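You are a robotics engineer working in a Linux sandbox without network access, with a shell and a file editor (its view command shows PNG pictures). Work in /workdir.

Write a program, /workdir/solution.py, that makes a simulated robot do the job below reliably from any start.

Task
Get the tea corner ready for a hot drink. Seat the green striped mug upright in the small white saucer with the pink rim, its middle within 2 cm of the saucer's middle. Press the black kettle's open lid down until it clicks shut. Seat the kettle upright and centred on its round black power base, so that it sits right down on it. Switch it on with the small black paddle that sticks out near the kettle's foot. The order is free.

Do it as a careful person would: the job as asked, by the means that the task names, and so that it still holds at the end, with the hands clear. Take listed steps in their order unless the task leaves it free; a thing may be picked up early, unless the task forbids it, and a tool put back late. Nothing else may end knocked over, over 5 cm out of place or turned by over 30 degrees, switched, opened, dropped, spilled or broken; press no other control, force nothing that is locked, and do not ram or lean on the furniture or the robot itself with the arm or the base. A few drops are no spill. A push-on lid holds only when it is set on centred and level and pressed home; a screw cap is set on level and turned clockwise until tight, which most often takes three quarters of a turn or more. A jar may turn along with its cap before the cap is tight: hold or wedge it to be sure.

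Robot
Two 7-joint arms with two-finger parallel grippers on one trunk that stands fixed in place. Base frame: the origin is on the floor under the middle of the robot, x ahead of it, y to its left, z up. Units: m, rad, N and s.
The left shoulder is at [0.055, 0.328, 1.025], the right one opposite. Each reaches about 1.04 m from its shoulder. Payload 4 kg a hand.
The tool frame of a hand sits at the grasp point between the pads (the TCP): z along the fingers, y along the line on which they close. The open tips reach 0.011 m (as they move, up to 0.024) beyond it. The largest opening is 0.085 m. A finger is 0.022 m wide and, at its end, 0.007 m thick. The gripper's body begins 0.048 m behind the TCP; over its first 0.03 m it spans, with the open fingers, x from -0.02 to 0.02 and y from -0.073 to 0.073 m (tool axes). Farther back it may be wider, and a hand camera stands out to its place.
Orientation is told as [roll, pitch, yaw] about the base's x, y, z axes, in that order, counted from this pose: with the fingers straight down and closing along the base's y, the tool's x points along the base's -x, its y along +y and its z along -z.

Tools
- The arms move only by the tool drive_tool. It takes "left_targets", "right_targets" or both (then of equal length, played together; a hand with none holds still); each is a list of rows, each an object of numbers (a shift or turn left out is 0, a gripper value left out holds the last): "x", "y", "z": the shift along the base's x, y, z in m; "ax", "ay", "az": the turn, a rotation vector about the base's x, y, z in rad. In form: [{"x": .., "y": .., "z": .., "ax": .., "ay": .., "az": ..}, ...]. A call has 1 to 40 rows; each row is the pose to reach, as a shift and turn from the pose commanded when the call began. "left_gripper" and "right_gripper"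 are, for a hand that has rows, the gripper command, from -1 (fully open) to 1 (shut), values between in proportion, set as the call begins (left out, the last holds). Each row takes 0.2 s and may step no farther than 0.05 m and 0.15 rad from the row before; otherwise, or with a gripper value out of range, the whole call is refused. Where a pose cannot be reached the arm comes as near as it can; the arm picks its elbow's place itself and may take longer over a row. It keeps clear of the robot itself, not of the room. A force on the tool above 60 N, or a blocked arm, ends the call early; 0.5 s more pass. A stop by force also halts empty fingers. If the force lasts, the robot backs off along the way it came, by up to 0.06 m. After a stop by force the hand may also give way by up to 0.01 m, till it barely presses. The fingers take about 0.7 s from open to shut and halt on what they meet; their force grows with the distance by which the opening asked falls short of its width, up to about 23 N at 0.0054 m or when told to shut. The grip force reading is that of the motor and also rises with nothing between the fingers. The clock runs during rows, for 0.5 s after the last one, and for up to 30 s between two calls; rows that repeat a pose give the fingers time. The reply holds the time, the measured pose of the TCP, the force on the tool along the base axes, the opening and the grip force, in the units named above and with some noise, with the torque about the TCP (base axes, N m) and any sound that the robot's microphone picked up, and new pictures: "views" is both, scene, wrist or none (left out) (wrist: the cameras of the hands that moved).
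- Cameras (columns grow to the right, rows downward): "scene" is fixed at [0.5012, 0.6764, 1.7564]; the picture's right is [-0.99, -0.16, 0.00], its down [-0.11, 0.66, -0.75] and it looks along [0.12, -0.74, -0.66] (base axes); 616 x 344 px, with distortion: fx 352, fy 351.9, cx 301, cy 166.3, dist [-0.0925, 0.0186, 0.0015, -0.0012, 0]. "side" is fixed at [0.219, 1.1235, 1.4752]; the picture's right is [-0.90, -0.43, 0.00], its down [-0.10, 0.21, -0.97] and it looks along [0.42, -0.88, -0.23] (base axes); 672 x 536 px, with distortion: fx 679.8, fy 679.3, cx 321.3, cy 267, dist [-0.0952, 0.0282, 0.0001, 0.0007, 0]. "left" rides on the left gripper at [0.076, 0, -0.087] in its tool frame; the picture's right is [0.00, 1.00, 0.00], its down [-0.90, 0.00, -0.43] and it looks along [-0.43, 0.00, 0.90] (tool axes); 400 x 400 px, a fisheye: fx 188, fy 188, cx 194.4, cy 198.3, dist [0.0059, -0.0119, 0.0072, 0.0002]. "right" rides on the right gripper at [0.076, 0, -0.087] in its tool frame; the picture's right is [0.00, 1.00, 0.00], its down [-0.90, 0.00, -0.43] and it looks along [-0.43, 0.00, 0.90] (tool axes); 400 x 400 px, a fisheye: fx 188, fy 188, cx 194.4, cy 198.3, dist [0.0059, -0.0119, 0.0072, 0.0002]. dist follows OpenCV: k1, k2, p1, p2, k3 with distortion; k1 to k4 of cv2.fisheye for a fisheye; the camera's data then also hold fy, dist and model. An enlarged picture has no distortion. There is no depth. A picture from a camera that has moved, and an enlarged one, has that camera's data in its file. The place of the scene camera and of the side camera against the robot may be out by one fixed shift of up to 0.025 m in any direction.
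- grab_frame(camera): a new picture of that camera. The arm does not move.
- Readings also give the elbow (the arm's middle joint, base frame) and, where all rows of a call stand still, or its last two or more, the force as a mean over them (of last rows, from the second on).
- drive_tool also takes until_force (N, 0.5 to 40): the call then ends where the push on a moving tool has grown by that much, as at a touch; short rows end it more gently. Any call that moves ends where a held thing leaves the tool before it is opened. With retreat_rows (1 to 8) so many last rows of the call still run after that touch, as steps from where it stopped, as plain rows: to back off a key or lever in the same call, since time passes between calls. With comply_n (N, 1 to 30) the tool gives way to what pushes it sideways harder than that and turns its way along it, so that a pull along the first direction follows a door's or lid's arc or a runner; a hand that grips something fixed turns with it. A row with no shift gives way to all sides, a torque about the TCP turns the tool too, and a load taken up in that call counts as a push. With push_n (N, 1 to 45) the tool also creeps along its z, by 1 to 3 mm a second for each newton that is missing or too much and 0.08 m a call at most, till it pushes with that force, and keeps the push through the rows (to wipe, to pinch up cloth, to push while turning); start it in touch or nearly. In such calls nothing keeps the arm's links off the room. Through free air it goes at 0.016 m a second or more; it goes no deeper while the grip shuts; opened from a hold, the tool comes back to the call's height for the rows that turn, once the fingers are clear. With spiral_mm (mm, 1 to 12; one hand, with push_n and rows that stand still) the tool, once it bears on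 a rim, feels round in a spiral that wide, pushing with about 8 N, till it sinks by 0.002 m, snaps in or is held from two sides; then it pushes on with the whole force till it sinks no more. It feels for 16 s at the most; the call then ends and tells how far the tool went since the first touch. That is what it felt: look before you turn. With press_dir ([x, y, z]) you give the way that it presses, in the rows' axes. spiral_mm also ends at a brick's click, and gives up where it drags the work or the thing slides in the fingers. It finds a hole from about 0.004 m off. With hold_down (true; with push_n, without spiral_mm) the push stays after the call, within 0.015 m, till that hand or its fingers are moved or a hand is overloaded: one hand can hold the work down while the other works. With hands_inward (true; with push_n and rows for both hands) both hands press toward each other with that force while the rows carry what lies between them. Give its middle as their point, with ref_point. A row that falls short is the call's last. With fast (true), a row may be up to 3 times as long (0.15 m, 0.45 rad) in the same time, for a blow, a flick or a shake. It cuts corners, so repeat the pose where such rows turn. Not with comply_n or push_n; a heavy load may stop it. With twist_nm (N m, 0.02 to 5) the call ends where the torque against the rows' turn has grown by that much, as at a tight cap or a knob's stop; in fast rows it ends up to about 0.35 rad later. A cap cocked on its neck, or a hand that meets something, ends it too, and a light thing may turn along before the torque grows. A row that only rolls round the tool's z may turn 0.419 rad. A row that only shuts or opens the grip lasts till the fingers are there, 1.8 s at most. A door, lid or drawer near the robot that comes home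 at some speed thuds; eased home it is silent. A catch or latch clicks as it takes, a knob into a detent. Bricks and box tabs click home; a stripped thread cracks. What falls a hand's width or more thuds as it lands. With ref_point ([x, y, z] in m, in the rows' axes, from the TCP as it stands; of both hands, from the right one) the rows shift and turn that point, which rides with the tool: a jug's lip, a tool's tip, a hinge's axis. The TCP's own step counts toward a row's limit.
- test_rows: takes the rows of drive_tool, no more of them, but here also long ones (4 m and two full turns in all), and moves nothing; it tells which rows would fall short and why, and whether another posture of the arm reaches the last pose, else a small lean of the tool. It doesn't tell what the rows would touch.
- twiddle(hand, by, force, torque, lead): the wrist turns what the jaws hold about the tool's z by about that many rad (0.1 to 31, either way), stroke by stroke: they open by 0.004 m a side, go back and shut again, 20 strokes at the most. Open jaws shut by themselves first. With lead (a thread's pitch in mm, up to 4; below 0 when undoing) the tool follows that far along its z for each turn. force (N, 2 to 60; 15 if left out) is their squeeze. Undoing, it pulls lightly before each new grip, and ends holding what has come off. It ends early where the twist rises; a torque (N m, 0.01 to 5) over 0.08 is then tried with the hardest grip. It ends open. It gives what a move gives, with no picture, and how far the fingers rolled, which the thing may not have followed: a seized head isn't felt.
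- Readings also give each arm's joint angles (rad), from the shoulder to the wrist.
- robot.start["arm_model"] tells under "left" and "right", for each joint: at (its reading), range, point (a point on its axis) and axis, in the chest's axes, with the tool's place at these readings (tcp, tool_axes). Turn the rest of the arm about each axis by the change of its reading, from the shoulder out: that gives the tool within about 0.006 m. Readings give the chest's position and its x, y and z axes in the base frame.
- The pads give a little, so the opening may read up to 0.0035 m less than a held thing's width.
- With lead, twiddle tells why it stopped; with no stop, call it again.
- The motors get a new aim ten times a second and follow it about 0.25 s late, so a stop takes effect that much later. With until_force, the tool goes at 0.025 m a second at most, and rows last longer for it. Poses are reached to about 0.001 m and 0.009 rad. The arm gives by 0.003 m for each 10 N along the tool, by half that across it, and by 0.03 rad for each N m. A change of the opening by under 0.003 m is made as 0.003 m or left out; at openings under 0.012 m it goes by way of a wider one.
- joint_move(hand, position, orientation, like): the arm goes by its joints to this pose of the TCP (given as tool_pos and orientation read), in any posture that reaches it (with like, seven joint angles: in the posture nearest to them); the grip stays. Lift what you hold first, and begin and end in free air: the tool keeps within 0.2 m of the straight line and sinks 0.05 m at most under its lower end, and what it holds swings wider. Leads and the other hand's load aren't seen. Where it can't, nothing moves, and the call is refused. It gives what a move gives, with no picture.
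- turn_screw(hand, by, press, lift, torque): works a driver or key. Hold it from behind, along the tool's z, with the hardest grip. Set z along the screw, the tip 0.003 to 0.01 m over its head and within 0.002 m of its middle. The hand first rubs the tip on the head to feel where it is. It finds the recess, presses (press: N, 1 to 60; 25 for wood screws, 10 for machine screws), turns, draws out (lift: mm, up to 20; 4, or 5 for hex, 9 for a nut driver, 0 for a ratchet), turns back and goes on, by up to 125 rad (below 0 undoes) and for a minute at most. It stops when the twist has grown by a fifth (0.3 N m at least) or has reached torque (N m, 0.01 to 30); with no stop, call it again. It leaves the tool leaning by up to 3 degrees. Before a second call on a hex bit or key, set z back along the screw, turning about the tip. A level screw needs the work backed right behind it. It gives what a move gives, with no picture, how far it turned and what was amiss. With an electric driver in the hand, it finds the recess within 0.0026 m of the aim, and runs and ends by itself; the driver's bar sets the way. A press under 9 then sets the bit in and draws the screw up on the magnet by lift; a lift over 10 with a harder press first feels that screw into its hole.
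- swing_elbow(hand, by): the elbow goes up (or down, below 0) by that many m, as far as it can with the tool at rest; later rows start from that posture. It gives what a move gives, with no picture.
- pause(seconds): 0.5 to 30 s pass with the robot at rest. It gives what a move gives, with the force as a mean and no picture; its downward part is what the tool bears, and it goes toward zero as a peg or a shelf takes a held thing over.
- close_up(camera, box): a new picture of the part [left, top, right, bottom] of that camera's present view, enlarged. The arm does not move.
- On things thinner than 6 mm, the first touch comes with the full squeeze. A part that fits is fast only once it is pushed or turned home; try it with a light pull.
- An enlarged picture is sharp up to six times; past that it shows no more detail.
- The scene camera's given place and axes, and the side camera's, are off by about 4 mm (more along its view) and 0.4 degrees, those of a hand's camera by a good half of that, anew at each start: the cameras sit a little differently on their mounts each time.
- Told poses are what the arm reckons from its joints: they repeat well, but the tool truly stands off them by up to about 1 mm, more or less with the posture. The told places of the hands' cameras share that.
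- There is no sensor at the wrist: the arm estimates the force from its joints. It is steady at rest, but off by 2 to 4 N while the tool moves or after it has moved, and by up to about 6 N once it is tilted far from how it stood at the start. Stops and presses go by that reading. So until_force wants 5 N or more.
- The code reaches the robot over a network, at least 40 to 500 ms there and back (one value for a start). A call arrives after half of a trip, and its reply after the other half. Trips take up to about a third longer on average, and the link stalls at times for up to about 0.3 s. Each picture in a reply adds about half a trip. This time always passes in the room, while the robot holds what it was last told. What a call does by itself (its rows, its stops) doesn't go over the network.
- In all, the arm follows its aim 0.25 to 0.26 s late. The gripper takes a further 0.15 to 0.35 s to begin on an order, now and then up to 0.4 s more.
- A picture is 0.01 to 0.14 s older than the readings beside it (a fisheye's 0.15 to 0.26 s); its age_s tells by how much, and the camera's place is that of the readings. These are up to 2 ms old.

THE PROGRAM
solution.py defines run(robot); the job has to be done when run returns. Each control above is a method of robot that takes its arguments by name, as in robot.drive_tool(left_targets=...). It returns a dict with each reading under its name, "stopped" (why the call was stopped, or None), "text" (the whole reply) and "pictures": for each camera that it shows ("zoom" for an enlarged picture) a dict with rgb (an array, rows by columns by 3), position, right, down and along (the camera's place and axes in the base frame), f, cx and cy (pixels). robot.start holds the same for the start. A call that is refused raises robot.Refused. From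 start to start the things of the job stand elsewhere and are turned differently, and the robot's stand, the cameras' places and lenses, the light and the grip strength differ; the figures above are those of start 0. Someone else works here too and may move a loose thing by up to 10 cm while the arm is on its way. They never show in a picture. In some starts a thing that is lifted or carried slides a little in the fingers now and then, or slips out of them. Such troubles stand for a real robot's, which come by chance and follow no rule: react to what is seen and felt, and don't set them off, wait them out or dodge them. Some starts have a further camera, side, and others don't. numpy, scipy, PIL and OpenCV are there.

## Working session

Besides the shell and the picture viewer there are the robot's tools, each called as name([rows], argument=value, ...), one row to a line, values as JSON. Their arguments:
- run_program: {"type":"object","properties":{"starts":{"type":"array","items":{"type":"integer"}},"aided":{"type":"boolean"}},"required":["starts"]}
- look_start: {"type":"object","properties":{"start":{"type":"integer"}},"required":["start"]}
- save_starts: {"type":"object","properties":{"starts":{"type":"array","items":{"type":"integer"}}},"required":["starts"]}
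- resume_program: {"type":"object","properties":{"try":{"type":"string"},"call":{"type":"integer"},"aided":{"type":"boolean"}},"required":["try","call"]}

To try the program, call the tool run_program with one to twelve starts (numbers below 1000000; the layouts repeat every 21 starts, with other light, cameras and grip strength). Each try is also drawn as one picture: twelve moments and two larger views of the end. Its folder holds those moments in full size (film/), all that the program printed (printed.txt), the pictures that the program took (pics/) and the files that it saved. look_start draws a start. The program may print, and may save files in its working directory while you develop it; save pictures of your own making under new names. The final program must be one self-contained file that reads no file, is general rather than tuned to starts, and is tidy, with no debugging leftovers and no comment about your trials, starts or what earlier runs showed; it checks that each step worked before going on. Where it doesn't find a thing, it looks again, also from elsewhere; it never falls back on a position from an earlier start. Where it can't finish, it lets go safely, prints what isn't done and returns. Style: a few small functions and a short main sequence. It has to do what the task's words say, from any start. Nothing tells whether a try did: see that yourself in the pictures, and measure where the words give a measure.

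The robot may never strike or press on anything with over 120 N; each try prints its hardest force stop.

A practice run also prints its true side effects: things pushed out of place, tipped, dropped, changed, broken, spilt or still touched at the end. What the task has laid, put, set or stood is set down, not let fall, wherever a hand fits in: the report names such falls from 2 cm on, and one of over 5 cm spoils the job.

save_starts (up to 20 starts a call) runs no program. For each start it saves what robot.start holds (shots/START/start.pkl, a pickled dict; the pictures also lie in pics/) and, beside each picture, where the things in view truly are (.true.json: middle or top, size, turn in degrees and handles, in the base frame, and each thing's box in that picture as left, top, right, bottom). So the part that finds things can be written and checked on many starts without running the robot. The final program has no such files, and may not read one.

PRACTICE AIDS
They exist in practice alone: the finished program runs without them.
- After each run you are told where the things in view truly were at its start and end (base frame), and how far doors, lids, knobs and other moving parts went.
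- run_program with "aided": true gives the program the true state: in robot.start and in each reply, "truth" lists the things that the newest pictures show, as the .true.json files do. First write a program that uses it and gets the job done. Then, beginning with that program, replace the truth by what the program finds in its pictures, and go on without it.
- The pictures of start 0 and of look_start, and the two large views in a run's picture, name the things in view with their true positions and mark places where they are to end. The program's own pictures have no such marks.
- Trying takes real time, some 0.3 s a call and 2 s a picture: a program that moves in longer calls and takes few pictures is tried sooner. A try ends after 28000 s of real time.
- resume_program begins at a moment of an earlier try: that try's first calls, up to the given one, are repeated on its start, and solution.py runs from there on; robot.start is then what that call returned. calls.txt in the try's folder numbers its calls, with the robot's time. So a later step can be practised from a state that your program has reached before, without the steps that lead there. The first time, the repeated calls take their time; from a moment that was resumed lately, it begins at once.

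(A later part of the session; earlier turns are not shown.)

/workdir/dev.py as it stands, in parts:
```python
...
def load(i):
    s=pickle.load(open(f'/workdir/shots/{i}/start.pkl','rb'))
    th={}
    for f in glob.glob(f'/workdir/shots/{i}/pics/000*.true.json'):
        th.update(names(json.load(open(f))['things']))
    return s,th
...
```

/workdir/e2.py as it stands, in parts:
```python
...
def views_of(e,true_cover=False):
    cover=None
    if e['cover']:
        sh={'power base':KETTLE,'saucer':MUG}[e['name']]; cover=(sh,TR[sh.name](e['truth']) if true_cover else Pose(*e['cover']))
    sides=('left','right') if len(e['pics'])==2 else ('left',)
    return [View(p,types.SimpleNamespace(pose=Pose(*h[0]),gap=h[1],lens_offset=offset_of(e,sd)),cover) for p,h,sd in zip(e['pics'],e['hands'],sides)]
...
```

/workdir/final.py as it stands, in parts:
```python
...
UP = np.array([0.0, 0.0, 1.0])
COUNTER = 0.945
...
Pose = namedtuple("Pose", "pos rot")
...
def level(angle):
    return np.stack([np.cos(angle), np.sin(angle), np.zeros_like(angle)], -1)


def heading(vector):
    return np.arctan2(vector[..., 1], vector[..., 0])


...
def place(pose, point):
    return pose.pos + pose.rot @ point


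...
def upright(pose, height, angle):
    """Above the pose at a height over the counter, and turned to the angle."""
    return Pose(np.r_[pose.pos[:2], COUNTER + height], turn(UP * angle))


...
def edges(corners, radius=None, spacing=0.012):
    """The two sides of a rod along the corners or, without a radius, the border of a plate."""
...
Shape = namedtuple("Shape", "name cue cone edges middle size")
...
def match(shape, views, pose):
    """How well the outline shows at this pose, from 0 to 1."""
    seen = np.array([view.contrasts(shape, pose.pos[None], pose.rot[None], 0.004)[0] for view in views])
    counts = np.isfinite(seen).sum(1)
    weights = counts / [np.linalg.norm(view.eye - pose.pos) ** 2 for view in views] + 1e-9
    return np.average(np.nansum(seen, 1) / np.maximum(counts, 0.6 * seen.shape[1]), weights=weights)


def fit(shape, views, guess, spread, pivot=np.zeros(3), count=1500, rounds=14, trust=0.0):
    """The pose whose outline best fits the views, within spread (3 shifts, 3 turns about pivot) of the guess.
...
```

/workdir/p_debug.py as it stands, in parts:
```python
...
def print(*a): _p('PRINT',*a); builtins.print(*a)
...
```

```bash
cd /workdir && cat p_debug.py mk.sh mkx.py c2.py sm.sh lg.sh
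```

```text
# ======================= development logging only
import pickle, builtins, traceback, time
_OUT=open('log.txt','w'); _LOG=[]; _T={}; _now=[0]; _last={}
np.set_printoptions(suppress=True,linewidth=200)
def _p(*a): builtins.print('%.0f'%_now[0],*a,file=_OUT,flush=True)
def print(*a): _p('PRINT',*a); builtins.print(*a)
def _truth(name):
    T=_T
    try:
        if name=='kettle':
            k=T['kettle']; A=[[.029,0,.1025],[.116,0,.119]]; B=[k['centre'],k['handles'][0]]
            if k['tilt']<1:
                R=turn(UP*rad(k['yaw'])); return Pose(np.array(k['centre'])-R@A[0]+.0005*UP,R)
            A=np.array(A+[[.0592,0,.209],[.0339,-.0591,.022]]); B=np.array(B+[T['kettle lid']['pivot'],T['kettle switch']['pivot']])
            R=Rotation.align_vectors(B-B.mean(0),A-A.mean(0))[0].as_matrix(); return Pose(B.mean(0)-R@A.mean(0),R)
        if name=='power base': return Pose(np.r_[T['kettle base_top']['top'][:2],COUNTER],np.eye(3))
        if name=='mug':
            m=T['green mug']; a=rad(m['yaw']); return Pose(np.array(m['centre'])-.0205*level(a)-.048*UP,turn(UP*a))
        if name=='saucer': return Pose(np.r_[T['rose saucer']['centre'][:2],COUNTER],np.eye(3))
    except KeyError: return None
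def _err(shape,pose,views):
    t=_truth(shape.name); s='%s %s yaw %.0f lean %.1f M%.2f %s'%(shape.name,pose.pos.round(3),np.degrees(yaw(pose)),np.degrees(lean(pose)),_match(shape,views,pose),' '.join('%.2f%s'%(_match(shape,[v],pose),'' if 'dist' in v.picture else 'z') for v in views))
    if t is None: return s
    s+=' ERR %s'%((pose.pos-t.pos)*1000).round(0)
    s+=(' %s'%np.degrees(turn_between(t.rot,pose.rot)).round(0) if shape.name in('kettle','mug') else '')
    return s+(' tilt %.0f'%_T['green mug']['tilt'] if shape.name=='mug' else '')
def _steps(): return '/'.join(f.name for f in traceback.extract_stack() if f.name in('shut_lid','seat_kettle','seat_mug','switch_on','check_seated','approach','find','spot','see_held_kettle','see_held_mug','inspect'))
class _Robot:
    def __init__(s,r): s._r=r; s.start=r.start; s.Refused=r.Refused; s.n=0
    def __getattr__(s,name):
        def call(**kw):
            try: r=getattr(s._r,name)(**kw)
            except s._r.Refused as e: _p('REFUSED',name,kw if name=='close_up' else '',str(e)[:300]); raise
            s.n+=1; _now[0]=r.get('t',_now[0]); _last['n']=s.n
            if r.get('truth'): _T.update({t['name']+('_top' if 'top' in t else ''):t for t in r['truth']})
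            if name in('drive_tool','joint_move'):
                side=kw.get('hand') or ('left' if 'left_targets' in kw else 'right')
                other=[l[:170] for l in r['text'].split('\n') if l and not l.startswith(('left_','right_','chest','t:','right joints','left joints'))]
                fr=[f.name for f in traceback.extract_stack() if f.name not in('call','drive','move','reach','<lambda>')][-1]
                _p('#%d'%s.n,side[0],name[0],fr,np.round(r[side+'_tool_pos'],3),'F',np.round(r[side+'_ft_force'],0),'gap %.4f'%r[side+'_finger_gap'],'q',np.round(r[side+'_joint angles'],1),other or '')
            return r
        return call
_match=match
def _wrap():
    global locate,fit,attempt,tipped
    tp=tipped
    def tipped(shape,views,pose):
        p=tp(shape,views,pose)
        if p is not pose: _p('  V LEANS','#%d'%_last['n'],_err(shape,p,views))
        return p
    lo,f0,at,lk,cs=locate,fit,attempt,Corner.look,Corner.check_seated
    def look(s,thing,pose=None):
        views=lk(s,thing,pose); g=thing.partner if not thing.seat else None
        _LOG.append(dict(tag=_steps(),name=thing.shape.name,open=thing.shape is OPEN_KETTLE,at=pose and tuple(pose),pics=[v.picture for v in views],hands=[(tuple(h.pose),h.gap) for h in s.hands],
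                         cover=tuple(g.pose) if g and g.pose else None,offsets=_last['off'],truth=dict(_T),n=_last['n'],t=_now[0]))
        return views
    hl=Hand.look
    def hlook(h,shape,pose,cover):
        v=hl(h,shape,pose,cover)
        if shape is HELD_MUG: _LOG.append(dict(tag=_steps(),name='mug',open=False,at=None,pics=[v.picture],hands=[(tuple(h.pose),h.gap)],cover=None,offsets=_last['off'],truth=dict(_T),n=_last['n'],t=_now[0]))
        return v
    Hand.look=hlook
    def locate(shape,views,near,reach,**k):
        p=lo(shape,views,near,reach,**k); _p('  V',_steps().split('/',1)[-1].replace('/spot','').replace('/inspect',''),'wide' if reach[0]>.1 else 'near','#%d'%_last['n'],_err(shape,p,views)); return p
    def fit(shape,views,guess,spread,*a,**k):
        p=f0(shape,views,guess,spread,*a,**k)
        if 'held' in _steps(): _p('  V held','#%d'%_last['n'],_err(shape,p,views))
        return p
    def check_seated(c,thing,*a,**k):
        try: cs(c,thing,*a,**k)
        finally:
            t,u=_truth(thing.shape.name),_truth(thing.seat.shape.name)
            _p('  SEATED',thing.shape.name,'off %.1f lean %.1f'%(1000*apart(thing.pose,thing.seat.pose),np.degrees(lean(thing.pose))),'TRUE off %.1f z %.1f lean %.1f'%(1000*apart(t,u),1000*(t.pos[2]-COUNTER),np.degrees(lean(t))) if t and u else '')
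    def attempt(step,*a,**k):
        _p('STEP',step.__name__); return at(step,*a,**k)
    ci=Corner.__init__
    def init(c,robot):
        ci(c,robot); _last['off']={h.side:h.lens_offset for h in c.hands}; _p('OFFSETS',[(h.lens_offset*1000).round(1) for h in c.hands])
    Corner.look,Corner.check_seated,Corner.__init__=look,check_seated,init
_wrap(); _run=run
def run(robot):
    if robot.start.get('truth'): _T.update({t['name']+('_top' if 'top' in t else ''):t for t in robot.start['truth']})
    try: _run(_Robot(robot))
    finally: pickle.dump(_LOG,open('log.pkl','wb'))
cd /workdir; cat p_head.py p_vision.py p_hand.py p_job.py > final.py
if [ "$1" = final ]; then cp final.py solution.py; else cat final.py p_debug.py > solution.py; fi
python3 -c "import ast;ast.parse(open('/workdir/solution.py').read())"; wc -l final.py
import sys,os
os.system('sh mk.sh')
s=open('solution.py').read()
a='''    for to_go in (0.19, 0):
        see_held_kettle(corner, hand)
        carry(hand, kettle, short_of(kettle.pose, upright(base.pose, KETTLE_CARRIED, angle), to_go))
    corner.left.travel(Pose(base.pose.pos + 0.3 * level(rad(110)) + 0.22 * UP, facing(rad(-70), rad(18))))
'''
b='''    aside = Pose(base.pose.pos + 0.12 * level(rad(223)), base.pose.rot)
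    for to_go in (0.19, 0):
        see_held_kettle(corner, hand)
        carry(hand, kettle, short_of(kettle.pose, upright(aside, KETTLE_CARRIED, angle), to_go))
    corner.left.travel(Pose(base.pose.pos + 0.3 * level(rad(110)) + 0.22 * UP, facing(rad(-70), rad(18))))
    for along, across in %s:
        see_held_kettle(corner, hand)
        corner.spot(base, SEEN)
        _p('BASE', _T['kettle base_top'])
        carry(hand, kettle, upright(Pose(base.pose.pos + turn(UP * rad(-47)) @ [along, across, 0], 0), KETTLE_LOW + 0.002, angle))
'''%sys.argv[1]
assert a in s; s=s.replace(a,b)
s=s.replace('STEPS = shut_lid, seat_kettle, seat_mug, switch_on\nMOST_TRIES = 5','STEPS = shut_lid, seat_kettle, switch_on\nMOST_TRIES = 1')
open('solution.py','w').write(s)
from e2 import *
CORD=Shape("cord","dark",None,edges([[0.09,0,0.107],[0.37,0,0.238]],0.003),0.1,0.3)
done=set()
for e in entries('017*,018*,019*,022*,008_start16',lambda e:e['at'] is None and len(e['pics'])==2):
    key=(e['run'],e['tag'][:8])
    if key in done or not(e['tag'].startswith('shut_lid') or e['tag'].startswith('seat_ket')): continue
    if min(abs(h[0][0][1]) for h in e['hands'])<.44: continue
    done.add(key)
    try: b=t_base(e['truth'])
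    except KeyError: continue
    e['cover']=None; vs=views_of(e); t=time.time()
    p=fit(CORD,vs,b,[.04,.04,.02,.1,.1,np.pi/2],0.065*UP,count=20000)
    d=p.rot@[.28,0,.131]; c=place(p,[0,0,.065])
    print(e['run'],int(e['run'].split('start')[1])%21,e['tag'][:12],'M %.2f'%match(CORD,vs,p),['%.2f'%match(CORD,[v],p) for v in vs],'head %.0f rise %.0f side %.3f z %.3f'%(np.degrees(heading(d)),np.degrees(np.arcsin(d[2]/np.linalg.norm(d))),(c-b.pos)@level(heading(d)+np.pi/2),c[2]-COUNTER),'%.1fs'%(time.time()-t),flush=True)
# usage: sm.sh 018
for d in runs/$1*; do echo "== $d"; grep "SEATED\|PRINT\|LEANS\|REFUSED\|out of reach\|thud\|blocked\|left the" $d/log.txt | grep -v "corner is ready" | sed 's/ q \[[^]]*\] / /' | cut -c1-${2:-150}; done
# usage: lg.sh run from to
awk -v a=$2 -v b=$3 '$1>=a && $1<=b' runs/$1/log.txt | sed 's/check_seated\///g; s/the commanded pose.*//; s/the force on the tool changed by as much as was asked/FORCE/' | cut -c1-220
```

```bash
cd /workdir && cat e2.py && ls runs | tail -30 && ls runs/023*/ && cat tiles.py
```

```text
import pickle,glob,sys,time,types,numpy as np,cv2
from dev import proj,bgr,sheet,draw
exec(open('/workdir/p_head.py').read()+open('/workdir/p_vision.py').read())
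np.set_printoptions(suppress=True,linewidth=200)
def t_kettle(T):
    k=T['kettle']
    A=[[.029,0,.1025],[.116,0,.119]]; B=[k['centre'],k['handles'][0]]
    if k['tilt']<1:
        R=turn(UP*rad(k['yaw'])); return Pose(np.array(k['centre'])-R@A[0]+.0005*UP,R)
    A=np.array(A+[[.0592,0,.209],[.0339,-.0591,.022]]); B=np.array(B+[T['kettle lid']['pivot'],T['kettle switch']['pivot']])
    R=Rotation.align_vectors(B-B.mean(0),A-A.mean(0))[0].as_matrix()
    return Pose(B.mean(0)-R@A.mean(0),R)
def t_base(T): return Pose(np.r_[T['kettle base_top']['top'][:2],COUNTER],np.eye(3))
def t_mug(T):
    m=T['green mug']; a=rad(m['yaw']); return Pose(np.array(m['centre'])-.0205*level(a)-.048*UP,turn(UP*a))
def t_saucer(T): return Pose(np.r_[T['rose saucer']['centre'][:2],COUNTER],np.eye(3))
TR={'kettle':t_kettle,'power base':t_base,'mug':t_mug,'saucer':t_saucer}
def shape_of(e): return {'kettle':OPEN_KETTLE if e['open'] else KETTLE,'power base':BASE,'mug':MUG,'saucer':SAUCER}[e['name']]
def entries(pat,sel=lambda e:True):
    for f in sorted(sum((glob.glob(f'/workdir/runs/{p}/log.pkl') for p in pat.split(',')),[])):
        for e in pickle.load(open(f,'rb')):
            e['run']=f.split('/')[-2]
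            if 'hands' in e and sel(e): yield e
def views_of(e,true_cover=False):
    cover=None
    if e['cover']:
        sh={'power base':KETTLE,'saucer':MUG}[e['name']]; cover=(sh,TR[sh.name](e['truth']) if true_cover else Pose(*e['cover']))
    sides=('left','right') if len(e['pics'])==2 else ('left',)
    return [View(p,types.SimpleNamespace(pose=Pose(*h[0]),gap=h[1],lens_offset=offset_of(e,sd)),cover) for p,h,sd in zip(e['pics'],e['hands'],sides)]
_OFF={}
def offset_of(e,side):
    if 'offsets' in e: return e['offsets'][side]
    k=(int(e['run'].split('start')[1]),side)
    if k not in _OFF:
        s=pickle.load(open('/workdir/shots/%d/start.pkl'%k[0],'rb'))
        _OFF[k]=lens_offset(s['pictures'][side],Pose(np.array(s[side+'_tool_pos']),Rotation.from_euler('xyz',s[side+'_orientation']).as_matrix()@np.diag([-1.,1,-1])))
    return _OFF[k]
def truth(e): return TR[e['name']](e['truth'])
def overlay(v,shape,pose,size=None,scale=2,im=None,col=(0,255,255),g=.7):
    p=v.picture
    if im is None:
        im=bgr(p,g,scale); m=cv2.resize(np.isnan(v.cues['dark']).astype('uint8'),None,fx=scale,fy=scale,interpolation=0)>0
        im[m]=im[m]*.7+np.array([70,0,0])
    eyes=((v.eye-pose.pos)@pose.rot)[None]; rows=shape.edges
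    if shape.cone: rows=np.r_[cone_edges(eyes,*shape.cone)[0],rows]
    n=np.cross(rows[:,3:6],rows[:,:3]-eyes); n/=np.linalg.norm(n,axis=1,keepdims=True)
    X=(rows[:,:3]+rows[:,9:10]*n)@pose.rot.T+pose.pos
    uv=proj(p,X)*scale+(scale-1)/2
    for u in uv: cv2.circle(im,tuple(np.clip(u*16,-1e6,1e6).astype(int).tolist()),18,col,-1,cv2.LINE_AA,4)
    if size is None: return im
    c=(uv.min(0)+uv.max(0))/2; h=int(np.clip((uv.max(0)-uv.min(0)).max()*1.25,60,400*scale))
    return cv2.resize(cv2.getRectSubPix(im,(h,h),tuple(map(float,np.clip(c,0,np.array(im.shape[1::-1])-1)))),(size,size),interpolation=cv2.INTER_AREA)
def tiles(es,size=500,n=3,which=(0,1),path='v/a.png'):
    ims=[]
    for e in es:
        for i,v in enumerate(views_of(e)):
            if i in which:
                im=overlay(v,shape_of(e),truth(e),size,2,col=(0,0,255)); cv2.putText(im,'%s #%d %s'%(e['run'],e['n'],'lr'[i]),(2,14),0,.5,(255,0,0),1); ims.append(im)
    sheet(ims,n,path)
019_start45
019_start49
019_start51
019_start54
019_start55
019_start57
019_start58
019_start60
020_start100
020_start101
020_start102
020_start103
020_start104
020_start105
020_start106
020_start107
020_start108
020_start109
020_start110
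020_start111
021_start100
022_start100
022_start108
022_start29
022_start43
022_start51
023_start16
023_start58
024_start37
024_start58
runs/023_start16/:
calls.txt
film
film.png
log.pkl
log.txt
pics
printed.txt
solution.py

runs/023_start58/:
calls.txt
film
film.png
log.pkl
log.txt
pics
printed.txt
solution.py
import sys,glob
from PIL import Image, ImageDraw
run,a,b=sys.argv[1],int(sys.argv[2]),int(sys.argv[3]); W=int(sys.argv[4]) if len(sys.argv)>4 else 330; N=int(sys.argv[5]) if len(sys.argv)>5 else 5
fs=[f for f in sorted(glob.glob(f'/workdir/runs/{run}/pics/*.png')) if a<=int(f.split('/')[-1][:3])<=b]
im=Image.new('RGB',(W*N,W*((len(fs)+N-1)//N)))
for i,f in enumerate(fs):
    p=Image.open(f).convert('RGB').resize((W,W)); ImageDraw.Draw(p).text((3,3),f.split('/')[-1],fill='yellow'); im.paste(p,((i%N)*W,(i//N)*W))
im.save('/workdir/v/'+(sys.argv[6] if len(sys.argv)>6 else 'a')+'.png')
```

```bash
cd /workdir && ls runs/023*/pics | head -60; sh lg.sh $(ls runs | grep 023 | head -1) 0 1000 | cut -c1-200
```

```text
runs/023_start16/pics:
000_left.json
000_left.png
000_right.json
000_right.png
000_scene.json
000_scene.png
000_side.json
000_side.png
009_left.json
009_left.png
010_right.json
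010_right.png
011_zoom.json
011_zoom.png
013_zoom.json
013_zoom.png
017_zoom.json
017_zoom.png
018_right.json
018_right.png
019_left.json
019_left.png
020_right.json
020_right.png
021_zoom.json
021_zoom.png
022_right.json
022_right.png
025_zoom.json
025_zoom.png
026_right.json
026_right.png
027_left.json
027_left.png
028_right.json
028_right.png
029_zoom.json
029_zoom.png
030_right.json
030_right.png
045_zoom.json
045_zoom.png
046_zoom.json
046_zoom.png
047_left.json
047_left.png
048_right.json
048_right.png
049_zoom.json
049_zoom.png
050_zoom.json
050_zoom.png
054_zoom.json
054_zoom.png
055_right.json
055_right.png
057_zoom.json
057_zoom.png
059_right.json
0 OFFSETS [array([ 2.,  0., -2.]), array([-2. , -0.4,  2.8])]
2 #1 l d travel [0.327 0.335 1.246] F [2. 1. 1.] gap 0.0850 q [-1.6 -0.2 -1.1  1.3 -0.2  2.  -2.7] 
15 #2 l j travel [0.42  0.45  1.265] F [ 1. -1.  1.] gap 0.0850 q [-1.1 -0.1 -0.   1.7 -1.   1.6  1.6] 
16 #3 l d travel [0.42  0.45  1.265] F [2. 0. 1.] gap 0.0850 q [-1.1 -0.1 -0.   1.6 -1.   1.6  1.6] 
17 #4 r d travel [ 0.328 -0.335  1.245] F [ 1. -1. -1.] gap 0.0850 q [ 1.7 -0.4  1.   1.3  0.4  2.   2.6] 
24 #5 r j travel [ 0.42  -0.45   1.265] F [4. 1. 0.] gap 0.0850 q [-1.  -0.1  0.1  1.7 -0.9  1.6  1.6] 
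25 #6 r d travel [ 0.42  -0.45   1.265] F [4. 0. 1.] gap 0.0850 q [-1.  -0.1  0.1  1.7 -1.   1.6  1.6] 
25 STEP shut_lid
25   V find wide #8 kettle [0.803 0.397 0.945] yaw 149 lean 0.0 M0.19 0.21 0.14 ERR [140. 382.   0.] [  0.   0. -72.]
25   V find wide #8 kettle [0.663 0.019 0.945] yaw -137 lean 0.0 M0.63 0.74 0.51 ERR [0. 3. 0.] [0. 0. 2.]
25   V find wide #8 kettle [0.663 0.019 0.945] yaw -137 lean 0.0 M0.63 0.74 0.51 ERR [-0.  4.  0.] [0. 0. 2.]
25   V find wide #8 kettle [ 0.765 -0.275  0.945] yaw -173 lean 0.0 M0.22 0.14 0.24 ERR [ 102. -290.    0.] [  0.   0. -34.]
25   V find near #10 kettle [0.662 0.018 0.945] yaw -138 lean 0.0 M0.63 0.74z 0.53z ERR [-1.  3.  0.] [0. 0. 1.]
37 #11 r j travel [ 0.52  -0.109  1.276] F [ 2. -0.  0.] gap 0.0850 q [-0.1 -0.  -0.4  1.4 -0.4  1.   0.6] 
38 #12 r d travel [ 0.52  -0.109  1.276] F [ 2. -0.  2.] gap 0.0000 q [-0.1 -0.  -0.3  1.4 -0.4  1.   0.6] 
38   V approach near #14 kettle [0.663 0.02  0.945] yaw -138 lean 0.0 M0.57 0.70z 0.49 ERR [0. 5. 0.] [0. 0. 1.]
38   V approach wide #16 kettle [0.663 0.02  0.945] yaw -138 lean 0.0 M0.58 0.72 0.50 ERR [1. 5. 0.] [0. 0. 1.]
38   V approach near #18 kettle [0.663 0.02  0.945] yaw -139 lean 0.0 M0.57 0.70z 0.49 ERR [0. 5. 0.] [0. 0. 0.]
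45 #19 r d approach [ 0.541 -0.088  1.247] F [ 2.  0. -0.] gap 0.0000 q [-0.1  0.1 -0.4  1.4 -0.3  0.9  0.5] 
45   V approach near #21 kettle [0.663 0.019 0.945] yaw -139 lean 0.0 M0.58 0.72z 0.50 ERR [1. 4. 0.] [0. 0. 0.]
45   V approach wide #23 kettle [0.663 0.02  0.945] yaw -139 lean 0.0 M0.59 0.73 0.51 ERR [0. 5. 0.] [0. 0. 0.]
45   V approach near #25 kettle [0.663 0.019 0.945] yaw -139 lean 0.0 M0.58 0.73z 0.50 ERR [0. 4. 0.] [0. 0. 0.]
50 #26 r d shut_lid [ 0.578 -0.055  1.256] F [ 4. -1. -0.] gap 0.0000 q [ 0.   0.2 -0.4  1.3 -0.2  0.9  0.4] 
56 #27 r d shut_lid [0.664 0.019 1.215] F [ 4. -0.  0.] gap 0.0000 q [ 0.2  0.4 -0.3  1.1 -0.   0.9  0.2] 
57 #28 r d press [0.663 0.019 1.21 ] F [ 4. -1.  0.] gap 0.0000 q [ 0.2  0.4 -0.3  1.1 -0.   0.9  0.2] 
58 #29 r d press [0.663 0.019 1.209] F [ 4. -0.  5.] gap 0.0000 q [ 0.2  0.4 -0.3  1.1 -0.   0.8  0.2] 
58 #30 r d press [0.663 0.02  1.208] F [ 5. -1. 10.] gap 0.0000 q [ 0.2  0.4 -0.3  1.1 -0.   0.8  0.2] 
60 #31 r d press [0.664 0.02  1.205] F [ 8.  2. 12.] gap 0.0000 q [ 0.2  0.4 -0.4  1.1 -0.   0.8  0.2] ['heard: click']
62 #32 r d press [0.663 0.02  1.225] F [ 4. -0.  2.] gap 0.0000 q [ 0.2  0.4 -0.3  1.  -0.   0.9  0.2] 
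63 #33 r d shut_lid [ 0.631 -0.009  1.298] F [ 3. -1. -1.] gap 0.0000 q [ 0.2  0.4 -0.3  0.9 -0.   1.1  0.2] 
67 #34 r j travel [ 0.42  -0.45   1.265] F [ 4.  1. -2.] gap 0.0000 q [-0.9 -0.1  0.2  1.7 -0.9  1.6  1.6] 
69 #35 r d travel [ 0.42  -0.45   1.265] F [ 3.  0. -2.] gap 0.0850 q [-0.9 -0.1  0.2  1.6 -0.9  1.6  1.6] 
69 STEP seat_kettle
69   V find near #37 kettle [0.662 0.017 0.945] yaw -139 lean 0.0 M0.66 0.73z 0.58z ERR [-1.  2.  0.] [0. 0. 0.]
69   V find wide #39 power base [0.861 0.382 0.945] yaw 53 lean 0.0 M0.20 0.20 0.00 ERR [ 85. 642.   0.]
69   V find wide #39 power base [0.63  0.021 0.945] yaw 164 lean 0.0 M0.19 0.15 0.24 ERR [-146.  281.    0.]
69   V find wide #39 power base [ 0.777 -0.255  0.945] yaw 24 lean 0.0 M0.78 0.35 0.83 ERR [1. 5. 0.]
69   V find wide #39 power base [ 0.777 -0.255  0.945] yaw -153 lean 0.0 M0.78 0.35 0.83 ERR [1. 5. 0.]
69   V find near #41 power base [ 0.776 -0.258  0.945] yaw 140 lean 0.0 M0.84 0.35z 0.90z ERR [-0.  2.  0.]
86 #42 r j travel [ 0.462 -0.023  1.245] F [ 2. -2.  0.] gap 0.0850 q [ 1.4  0.7  0.4  1.1 -2.1 -1.9  0.8] 
88 #43 r d travel [0.511 0.014 1.09 ] F [ 3. -4.  0.] gap 0.0624 q [ 1.3  0.9  0.4  1.1 -2.2 -1.7  0.6] 
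88   V approach near #45 kettle [0.664 0.015 0.945] yaw -139 lean 0.0 M0.68 0.76z 0.65 ERR [1. 0. 0.] [0. 0. 0.]
91 #46 r d approach [ 0.539 -0.017  1.083] F [ 5. -2. -2.] gap 0.0624 q [ 1.3  0.9  0.4  1.2 -2.1 -1.6  0.5] 
91   V approach near #48 kettle [0.665 0.016 0.945] yaw -139 lean 0.0 M0.61 0.72z 0.57 ERR [2. 0. 0.] [ 0.  0. -0.]
95 #49 r d seat_kettle [ 0.576 -0.059  1.07 ] F [-3. -2.  2.] gap 0.0624 q [ 1.2  0.9  0.4  1.2 -2.1 -1.5  0.5] 
97 #50 r d grasp [ 0.577 -0.061  1.068] F [-0. -4. -3.] gap 0.0382 q [ 1.2  0.9  0.3  1.2 -2.1 -1.5  0.5] 
100 #51 r d carry [ 0.578 -0.059  1.11 ] F [  3.  -3. -18.] gap 0.0374 q [ 1.2  0.8  0.4  1.2 -2.1 -1.6  0.6] 
100   V held #53 kettle [0.678 0.019 0.979] yaw -142 lean 5.7 M0.45 0.69z 0.20 ERR [2. 1. 3.] [-0. -1.  1.]
104 #54 r d carry [ 0.594 -0.233  1.122] F [  3.  -1. -14.] gap 0.0363 q [ 1.1  0.5  0.5  1.8 -1.8 -1.2  0.4] 
104   V held #56 kettle [ 0.684 -0.151  0.985] yaw -137 lean 3.0 M0.42 0.73z 0.16 ERR [ 2. -3.  1.] [-2. -1. -0.]
109 #57 r d carry [ 0.614 -0.427  1.13 ] F [  4.  -1. -15.] gap 0.0363 q [ 0.8  0.3  0.6  2.1 -1.2 -0.8  0.2] 
112 #58 l j travel [0.644 0.037 1.245] F [ 1. -1.  0.] gap 0.0850 q [-0.   0.4 -0.1  1.4 -1.3  1.1  1.7] 
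114 #59 l d travel [0.673 0.024 1.165] F [ 1.  1. -1.] gap 0.0850 q [-0.   0.6 -0.1  1.4 -1.3  1.   1.9] 
114   V held #61 kettle [ 0.69  -0.338  0.987] yaw -131 lean 1.6 M0.44 0.58z 0.22 ERR [2. 0. 1.] [-0. -1. -1.]
114   V spot near #63 power base [ 0.772 -0.254  0.945] yaw -164 lean 0.0 M0.69 0.69z 0.00z ERR [-4.  6.  0.]
114 BASE {'name': 'kettle base', 'top': [0.776, -0.26, 0.962], 'size': [0.02, 0.02], 'yaw': 12.0}
116 #64 r d carry [ 0.617 -0.425  1.121] F [  4.  -2. -14.] gap 0.0359 q [ 0.7  0.3  0.6  2.1 -1.2 -0.8  0.1] 
116   V held #66 kettle [ 0.688 -0.337  0.976] yaw -130 lean 0.6 M0.44 0.58z 0.21 ERR [-1.  1.  1.] [-0.  0. -0.]
116   V spot near #68 power base [ 0.772 -0.255  0.945] yaw 136 lean 0.0 M0.66 0.66z 0.00z ERR [-4.  5.  0.]
116 BASE {'name': 'kettle base', 'top': [0.776, -0.26, 0.962], 'size': [0.02, 0.02], 'yaw': 12.0}
119 #69 r d carry [ 0.641 -0.398  1.12 ] F [  4.  -3. -14.] gap 0.0359 q [ 0.8  0.4  0.6  2.1 -1.3 -0.8  0.2] 
119   V held #71 kettle [ 0.714 -0.31   0.975] yaw -130 lean 0.7 M0.54 0.74z 0.21 ERR [-1.  1. -0.] [ 0.  1. -1.]
119   V spot near #73 power base [ 0.772 -0.253  0.945] yaw -62 lean 0.0 M0.62 0.62z 0.00z ERR [-4.  7.  0.]
119 BASE {'name': 'kettle base', 'top': [0.776, -0.26, 0.962], 'size': [0.02, 0.02], 'yaw': 12.0}
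122 #74 r d carry [ 0.663 -0.376  1.119] F [  3.  -6. -12.] gap 0.0359 q [ 0.8  0.5  0.6  2.  -1.4 -0.8  0.2] 
122   V held #76 kettle [ 0.737 -0.286  0.976] yaw -129 lean 0.6 M0.55 0.73z 0.21 ERR [1. 3. 1.] [ 1. -0. -0.]
122   V spot near #78 power base [ 0.775 -0.255  0.945] yaw 165 lean 0.0 M0.60 0.60z 0.00z ERR [-1.  5.  0.]
122 BASE {'name': 'kettle base', 'top': [0.776, -0.26, 0.962], 'size': [0.02, 0.02], 'yaw': 12.0}
125 #79 r d carry [ 0.681 -0.358  1.122] F [  4.  -4. -15.] gap 0.0359 q [ 0.8  0.5  0.6  1.9 -1.4 -0.8  0.3] 
125   V held #81 kettle [ 0.756 -0.27   0.978] yaw -130 lean 0.5 M0.54 0.71z 0.21 ERR [-0.  5.  3.] [ 1. -0.  0.]
125   V spot near #83 power base [ 0.785 -0.249  0.945] yaw -156 lean 0.0 M0.68 0.68z 0.00z ERR [-5.  7.  0.]
125 BASE {'name': 'kettle base', 'top': [0.79, -0.256, 0.962], 'size': [0.02, 0.02], 'yaw': 0.0}
128 #84 r d carry [ 0.711 -0.337  1.12 ] F [  3.  -5. -15.] gap 0.0359 q [ 0.8  0.6  0.6  1.8 -1.5 -0.8  0.4] 
128   V held #86 kettle [ 0.785 -0.248  0.976] yaw -130 lean 0.2 M0.55 0.74z 0.19 ERR [-3.  6.  2.] [1. 0. 1.]
128   V spot near #88 power base [ 0.799 -0.247  0.945] yaw 124 lean 0.0 M0.68 0.68z 0.00z ERR [-2.  2.  0.]
131 #89 r d carry [ 0.726 -0.335  1.119] F [  3.  -2. -14.] gap 0.0359 q [ 0.8  0.6  0.6  1.7 -1.5 -0.8  0.4] 
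131   V held #91 kettle [ 0.798 -0.246  0.975] yaw -130 lean 0.3 M0.53 0.70z 0.18 ERR [-1.  5.  3.] [ 1. -0. -0.]
131   V spot near #93 power base [ 0.802 -0.245  0.945] yaw -111 lean 0.0 M0.73 0.73z 0.00z ERR [-3.  2.  0.]
133 #94 r d carry [ 0.73  -0.333  1.119] F [  4.  -4. -12.] gap 0.0359 q [ 0.8  0.6  0.6  1.7 -1.6 -0.8  0.4] 
133   V held #96 kettle [ 0.802 -0.247  0.973] yaw -130 lean 0.9 M0.51 0.68z 0.18 ERR [-1.  3.  2.] [ 0.  0. -0.]
133   V spot near #98 power base [ 0.804 -0.245  0.945] yaw -45 lean 0.0 M0.71 0.71z 0.00z ERR [-3.  1.  0.]
136 #99 r d carry [ 0.73  -0.333  1.118] F [  4.  -4. -14.] gap 0.0359 q [ 0.8  0.6  0.6  1.7 -1.6 -0.8  0.4] 
139 #100 r d seat_kettle [ 0.73  -0.335  1.106] F [ 3. -7. -9.] gap 0.0359 q [ 0.8  0.6  0.6  1.7 -1.5 -0.8  0.4] ["stopped in row 12 (right hand): FORCE; 
142 #101 r d let_go [ 0.73  -0.336  1.105] F [ 4. -2. -0.] gap 0.0605 q [ 0.8  0.6  0.6  1.7 -1.5 -0.8  0.4] 
144 #102 r d let_go [ 0.645 -0.265  1.126] F [ 4. -1. -1.] gap 0.0605 q [ 1.   0.5  0.5  1.8 -1.7 -1.   0.4] 
144   V find near #104 kettle [ 0.805 -0.248  0.961] yaw -130 lean 0.0 M0.74 0.76z 0.73 ERR [-0.  2.  0.] [ 0.  0. -0.]
144   V check_seated near #106 power base [ 0.805 -0.243  0.945] yaw 118 lean 0.0 M0.57 0.74z 0.22z ERR [-2.  3.  0.]
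144   V check_seated wide #108 power base [ 0.867 -0.34   0.945] yaw -144 lean 0.0 M0.43 0.01 0.44 ERR [ 60. -94.   0.]
144   V check_seated near #110 power base [ 0.869 -0.34   0.945] yaw 80 lean 0.0 M0.39 0.17z 0.42z ERR [ 62. -94.   0.]
144   SEATED kettle off 3.2 lean 0.0 TRUE off 4.5 z 16.0 lean 0.0
149 #111 l d travel [0.644 0.04  1.245] F [ 0. -1. -2.] gap 0.0850 q [-0.1  0.4 -0.1  1.4 -1.3  1.1  1.7] 
152 #112 l j travel [0.42  0.45  1.265] F [ 0.  1. -1.] gap 0.0850 q [-1.  -0.1  0.1  1.7 -1.   1.6  1.6] 
152 #113 l d travel [0.42  0.45  1.265] F [ 0.  1. -1.] gap 0.0850 q [-1.  -0.1  0.1  1.7 -1.   1.6  1.6] 
154 #114 r d travel [ 0.598 -0.27   1.244] F [ 5.  0. -1.] gap 0.0605 q [ 1.1  0.3  0.5  1.8 -1.7 -1.2  0.8] 
162 #115 r j travel [ 0.42  -0.45   1.265] F [4. 2. 0.] gap 0.0605 q [-0.9 -0.1  0.1  1.7 -0.9  1.6  1.6] 
164 #116 r d travel [ 0.42  -0.45   1.264] F [ 5.  1. -0.] gap 0.0850 q [-0.9 -0.1  0.1  1.7 -0.9  1.6  1.6] 
164 STEP switch_on
170 #117 r j travel [ 0.569 -0.244  1.245] F [ 3.  0. -1.] gap 0.0850 q [ 0.1  0.  -0.1  1.4  0.1  1.  -0.2] 
172 #118 r d travel [ 0.627 -0.236  1.099] F [ 2. -1.  1.] gap 0.0000 q [ 0.2  0.2 -0.   1.7  0.2  0.6 -0.2] 
172   V approach near #120 kettle [ 0.807 -0.247  0.961] yaw -130 lean 0.0 M0.74 0.56z 0.77 ERR [2. 3. 0.] [ 0.  0. -0.]
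176 #121 r d approach [ 0.654 -0.23   1.069] F [ 3.  0. -1.] gap 0.0000 q [ 0.2  0.3 -0.   1.7  0.2  0.5 -0.3] 
176   V approach near #123 kettle [ 0.805 -0.247  0.961] yaw -130 lean 0.0 M0.51 0.60z 0.50 ERR [1. 3. 0.] [0. 0. 0.]
176   V approach wide #125 kettle [ 0.806 -0.247  0.961] yaw -130 lean 0.0 M0.53 0.68 0.51 ERR [2. 3. 0.] [0. 0. 0.]
176   V approach near #127 kettle [ 0.805 -0.247  0.961] yaw -130 lean 0.0 M0.51 0.60z 0.50 ERR [1. 3. 0.] [0. 0. 0.]
182 #128 r d switch_on [ 0.691 -0.229  1.022] F [ 4. -0.  1.] gap 0.0000 q [ 0.2  0.4 -0.   1.7  0.2  0.4 -0.2] 
184 #129 r d press [ 0.691 -0.23   1.017] F [ 3. -2. -0.] gap 0.0000 q [ 0.2  0.4  0.   1.7  0.2  0.4 -0.2] 
185 #130 r d press [ 0.691 -0.229  1.011] F [ 3.  1. -1.] gap 0.0000 q [ 0.2  0.4  0.   1.7  0.2  0.3 -0.3] 
186 #131 r d press [ 0.69  -0.229  1.007] F [2. 2. 0.] gap 0.0000 q [ 0.2  0.4  0.   1.7  0.2  0.3 -0.3] 
187 #132 r d press [ 0.691 -0.229  1.001] F [ 1. -1.  1.] gap 0.0000 q [ 0.2  0.4  0.   1.7  0.2  0.3 -0.3] ['heard: click']
188 #133 r d press [ 0.691 -0.23   1.033] F [6. 0. 0.] gap 0.0000 q [ 0.2  0.4 -0.   1.7  0.2  0.4 -0.2] 
190 #134 r d clear_hands [ 0.627 -0.234  1.11 ] F [ 2. -0.  0.] gap 0.0000 q [ 0.2  0.2 -0.   1.7  0.2  0.6 -0.2] 
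192 #135 r d travel [ 0.574 -0.244  1.245] F [ 4. -2. -1.] gap 0.0000 q [ 0.2  0.  -0.   1.4  0.1  1.  -0.2] 
198 #136 r j travel [ 0.42  -0.45   1.265] F [ 3.  1. -1.] gap 0.0000 q [-0.9 -0.1  0.2  1.7 -0.9  1.6  1.6] 
199 #137 r d travel [ 0.42  -0.449  1.265] F [ 3.  0. -1.] gap 0.0850 q [-0.9 -0.1  0.2  1.7 -0.9  1.6  1.6] 
199 PRINT The tea corner is ready.
```

```bash
cd /workdir && python3 tiles.py 023_start16 45 51 500 3
```

```text
(no output)
```

View /workdir/v/a.png

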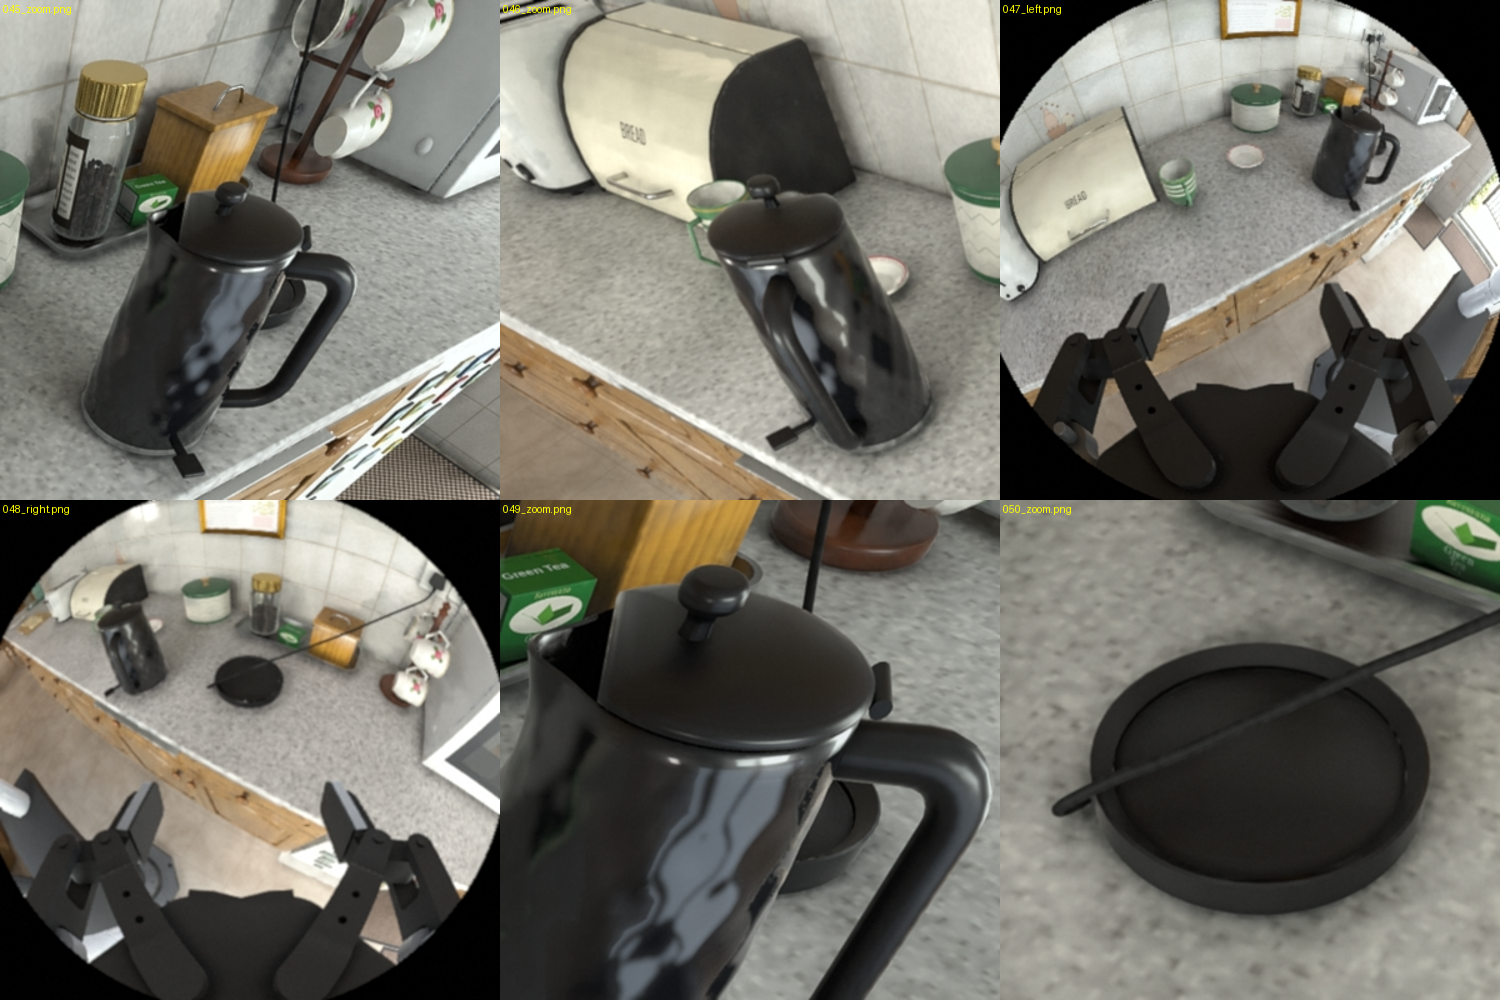

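```bash
cd /workdir && cat > c4.py <<'EOF'
from e2 import *
import itertools
# home views with the base found
data=[]
for f in sorted(glob.glob('/workdir/runs/0[12]*/log.pkl')+glob.glob('/workdir/runs/008_start16/log.pkl')):
    run=f.split('/')[-2]
    if not (run>='016' or run.startswith('008')): continue
    L=[e for e in pickle.load(open(f,'rb')) if 'hands' in e]
    for i,e in enumerate(L):
        if e['name']=='power base' and e['at'] is None and e['tag'].startswith('seat_ket') and min(abs(h[0][0][1]) for h in e['hands'])>.44 and i+1<len(L) and L[i+1]['at']:
            e['run']=run; e['base']=upright(Pose(*L[i+1]['at']),0,0); e['cover']=None; data.append(e); break
pickle.dump([{k:(tuple(v) if k=='base' else v) for k,v in e.items()} for e in data],open('c4.pkl','wb'))
print(len(data),sorted(set(int(e['run'].split('start')[1])%21 for e in data)))
EOF
python3 c4.py
cat > c5.py <<'EOF'
from e2 import *
data=pickle.load(open('c4.pkl','rb'))
L=float(sys.argv[1]); S=float(sys.argv[2])
CORD=Shape("cord","dark",None,edges(np.outer([S,L],[1,0,0.467])+0.065*UP,0.003),0.1,0.3)
out=[]
for e in data:
    b=Pose(*e['base']); vs=views_of(e)
    p=fit(CORD,vs,b,[.04,.04,.02,0,.1,np.pi/2],0.065*UP,count=20000)
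    d=p.rot@[1,0,.467]; c=place(p,[0,0,.065]); ms=[match(CORD,[v],p) for v in vs]
    out.append((match(CORD,vs,p),'%s %d M %.2f %s head %.0f rise %.0f side %.3f z %.3f'%(e['run'],int(e['run'].split('start')[1])%21,match(CORD,vs,p),np.round(ms,2),np.degrees(heading(d)),np.degrees(np.arcsin(d[2]/np.linalg.norm(d))),(c-b.pos)@level(heading(d)+np.pi/2),c[2]-COUNTER)))
for m,s in sorted(out,reverse=True)[:20]: print(s)
EOF
(python3 c5.py 0.46 0.09 > v/o1.txt & python3 c5.py 0.37 0.09 > v/o2.txt; wait); cat v/o1.txt; echo; cat v/o2.txt
```

```text
33 [0, 1, 2, 3, 4, 5, 6, 7, 8, 9, 10, 11, 12, 13, 14, 15, 16, 17, 18]
022_start100 16 M 0.64 [0.53 0.68] head -47 rise 27 side -0.011 z 0.045
019_start58 16 M 0.62 [0.42 0.71] head -46 rise 27 side -0.008 z 0.045
024_start58 16 M 0.61 [0.38 0.71] head -46 rise 27 side -0.011 z 0.045
023_start58 16 M 0.58 [0.18 0.72] head -40 rise 21 side -0.053 z 0.078
024_start37 16 M 0.55 [0.26 0.67] head -45 rise 26 side -0.019 z 0.046
017_start52 10 M 0.54 [0.08 0.69] head -38 rise 22 side 0.009 z 0.080
018_start52 10 M 0.54 [0.11 0.68] head -38 rise 22 side 0.004 z 0.083
023_start16 16 M 0.53 [0.46 0.55] head -47 rise 28 side -0.010 z 0.048
019_start51 9 M 0.36 [0.02 0.45] head -24 rise 19 side -0.028 z 0.072
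022_start51 9 M 0.35 [0.06 0.43] head -24 rise 19 side -0.019 z 0.050
022_start43 1 M 0.32 [0.76 0.1 ] head -62 rise 26 side -0.005 z 0.080
019_start43 1 M 0.31 [0.78 0.08] head -63 rise 26 side -0.004 z 0.085
017_start44 2 M 0.29 [0.66 0.13] head -60 rise 28 side 0.020 z 0.046
018_start44 2 M 0.28 [0.63 0.13] head -60 rise 26 side 0.020 z 0.049
019_start55 13 M 0.28 [0.13 0.32] head -45 rise 21 side -0.024 z 0.048
019_start49 7 M 0.26 [0.1  0.31] head -47 rise 20 side -0.003 z 0.046
017_start56 14 M 0.26 [0.07 0.31] head -37 rise 20 side -0.030 z 0.045
018_start53 11 M 0.25 [0.61 0.1 ] head -61 rise 27 side 0.004 z 0.079
017_start53 11 M 0.25 [0.61 0.1 ] head -61 rise 26 side 0.005 z 0.083
018_start47 5 M 0.24 [0.07 0.3 ] head -38 rise 20 side -0.056 z 0.045

022_start100 16 M 0.68 [0.51 0.75] head -47 rise 27 side -0.009 z 0.052
019_start58 16 M 0.66 [0.41 0.77] head -46 rise 26 side -0.007 z 0.051
024_start58 16 M 0.65 [0.39 0.75] head -46 rise 26 side -0.008 z 0.051
023_start58 16 M 0.58 [0.19 0.73] head -50 rise 30 side -0.032 z 0.066
024_start37 16 M 0.56 [0.21 0.7 ] head -44 rise 24 side -0.021 z 0.058
023_start16 16 M 0.54 [0.42 0.59] head -46 rise 27 side -0.014 z 0.051
017_start52 10 M 0.53 [0.13 0.66] head -45 rise 29 side 0.012 z 0.084
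018_start52 10 M 0.52 [0.14 0.64] head -46 rise 30 side 0.022 z 0.075
019_start51 9 M 0.40 [0.13 0.47] head -27 rise 26 side -0.020 z 0.061
022_start51 9 M 0.38 [0.13 0.45] head -27 rise 28 side -0.019 z 0.059
022_start43 1 M 0.32 [0.74 0.1 ] head -62 rise 28 side -0.005 z 0.085
017_start44 2 M 0.32 [0.7  0.15] head -60 rise 23 side 0.020 z 0.070
018_start46 4 M 0.31 [0.09 0.39] head -59 rise 21 side 0.000 z 0.046
018_start44 2 M 0.31 [0.65 0.17] head -60 rise 27 side 0.020 z 0.062
019_start43 1 M 0.31 [0.74 0.07] head -62 rise 30 side -0.006 z 0.081
019_start49 7 M 0.29 [0.15 0.33] head -48 rise 22 side -0.014 z 0.069
019_start55 13 M 0.29 [0.04 0.37] head -88 rise 21 side 0.041 z 0.053
017_start56 14 M 0.28 [0.1  0.34] head -46 rise 24 side 0.001 z 0.077
019_start38 17 M 0.27 [0.13 0.32] head -41 rise 23 side -0.010 z 0.051
019_start54 12 M 0.27 [0.1  0.31] head -33 rise 24 side -0.026 z 0.077
```

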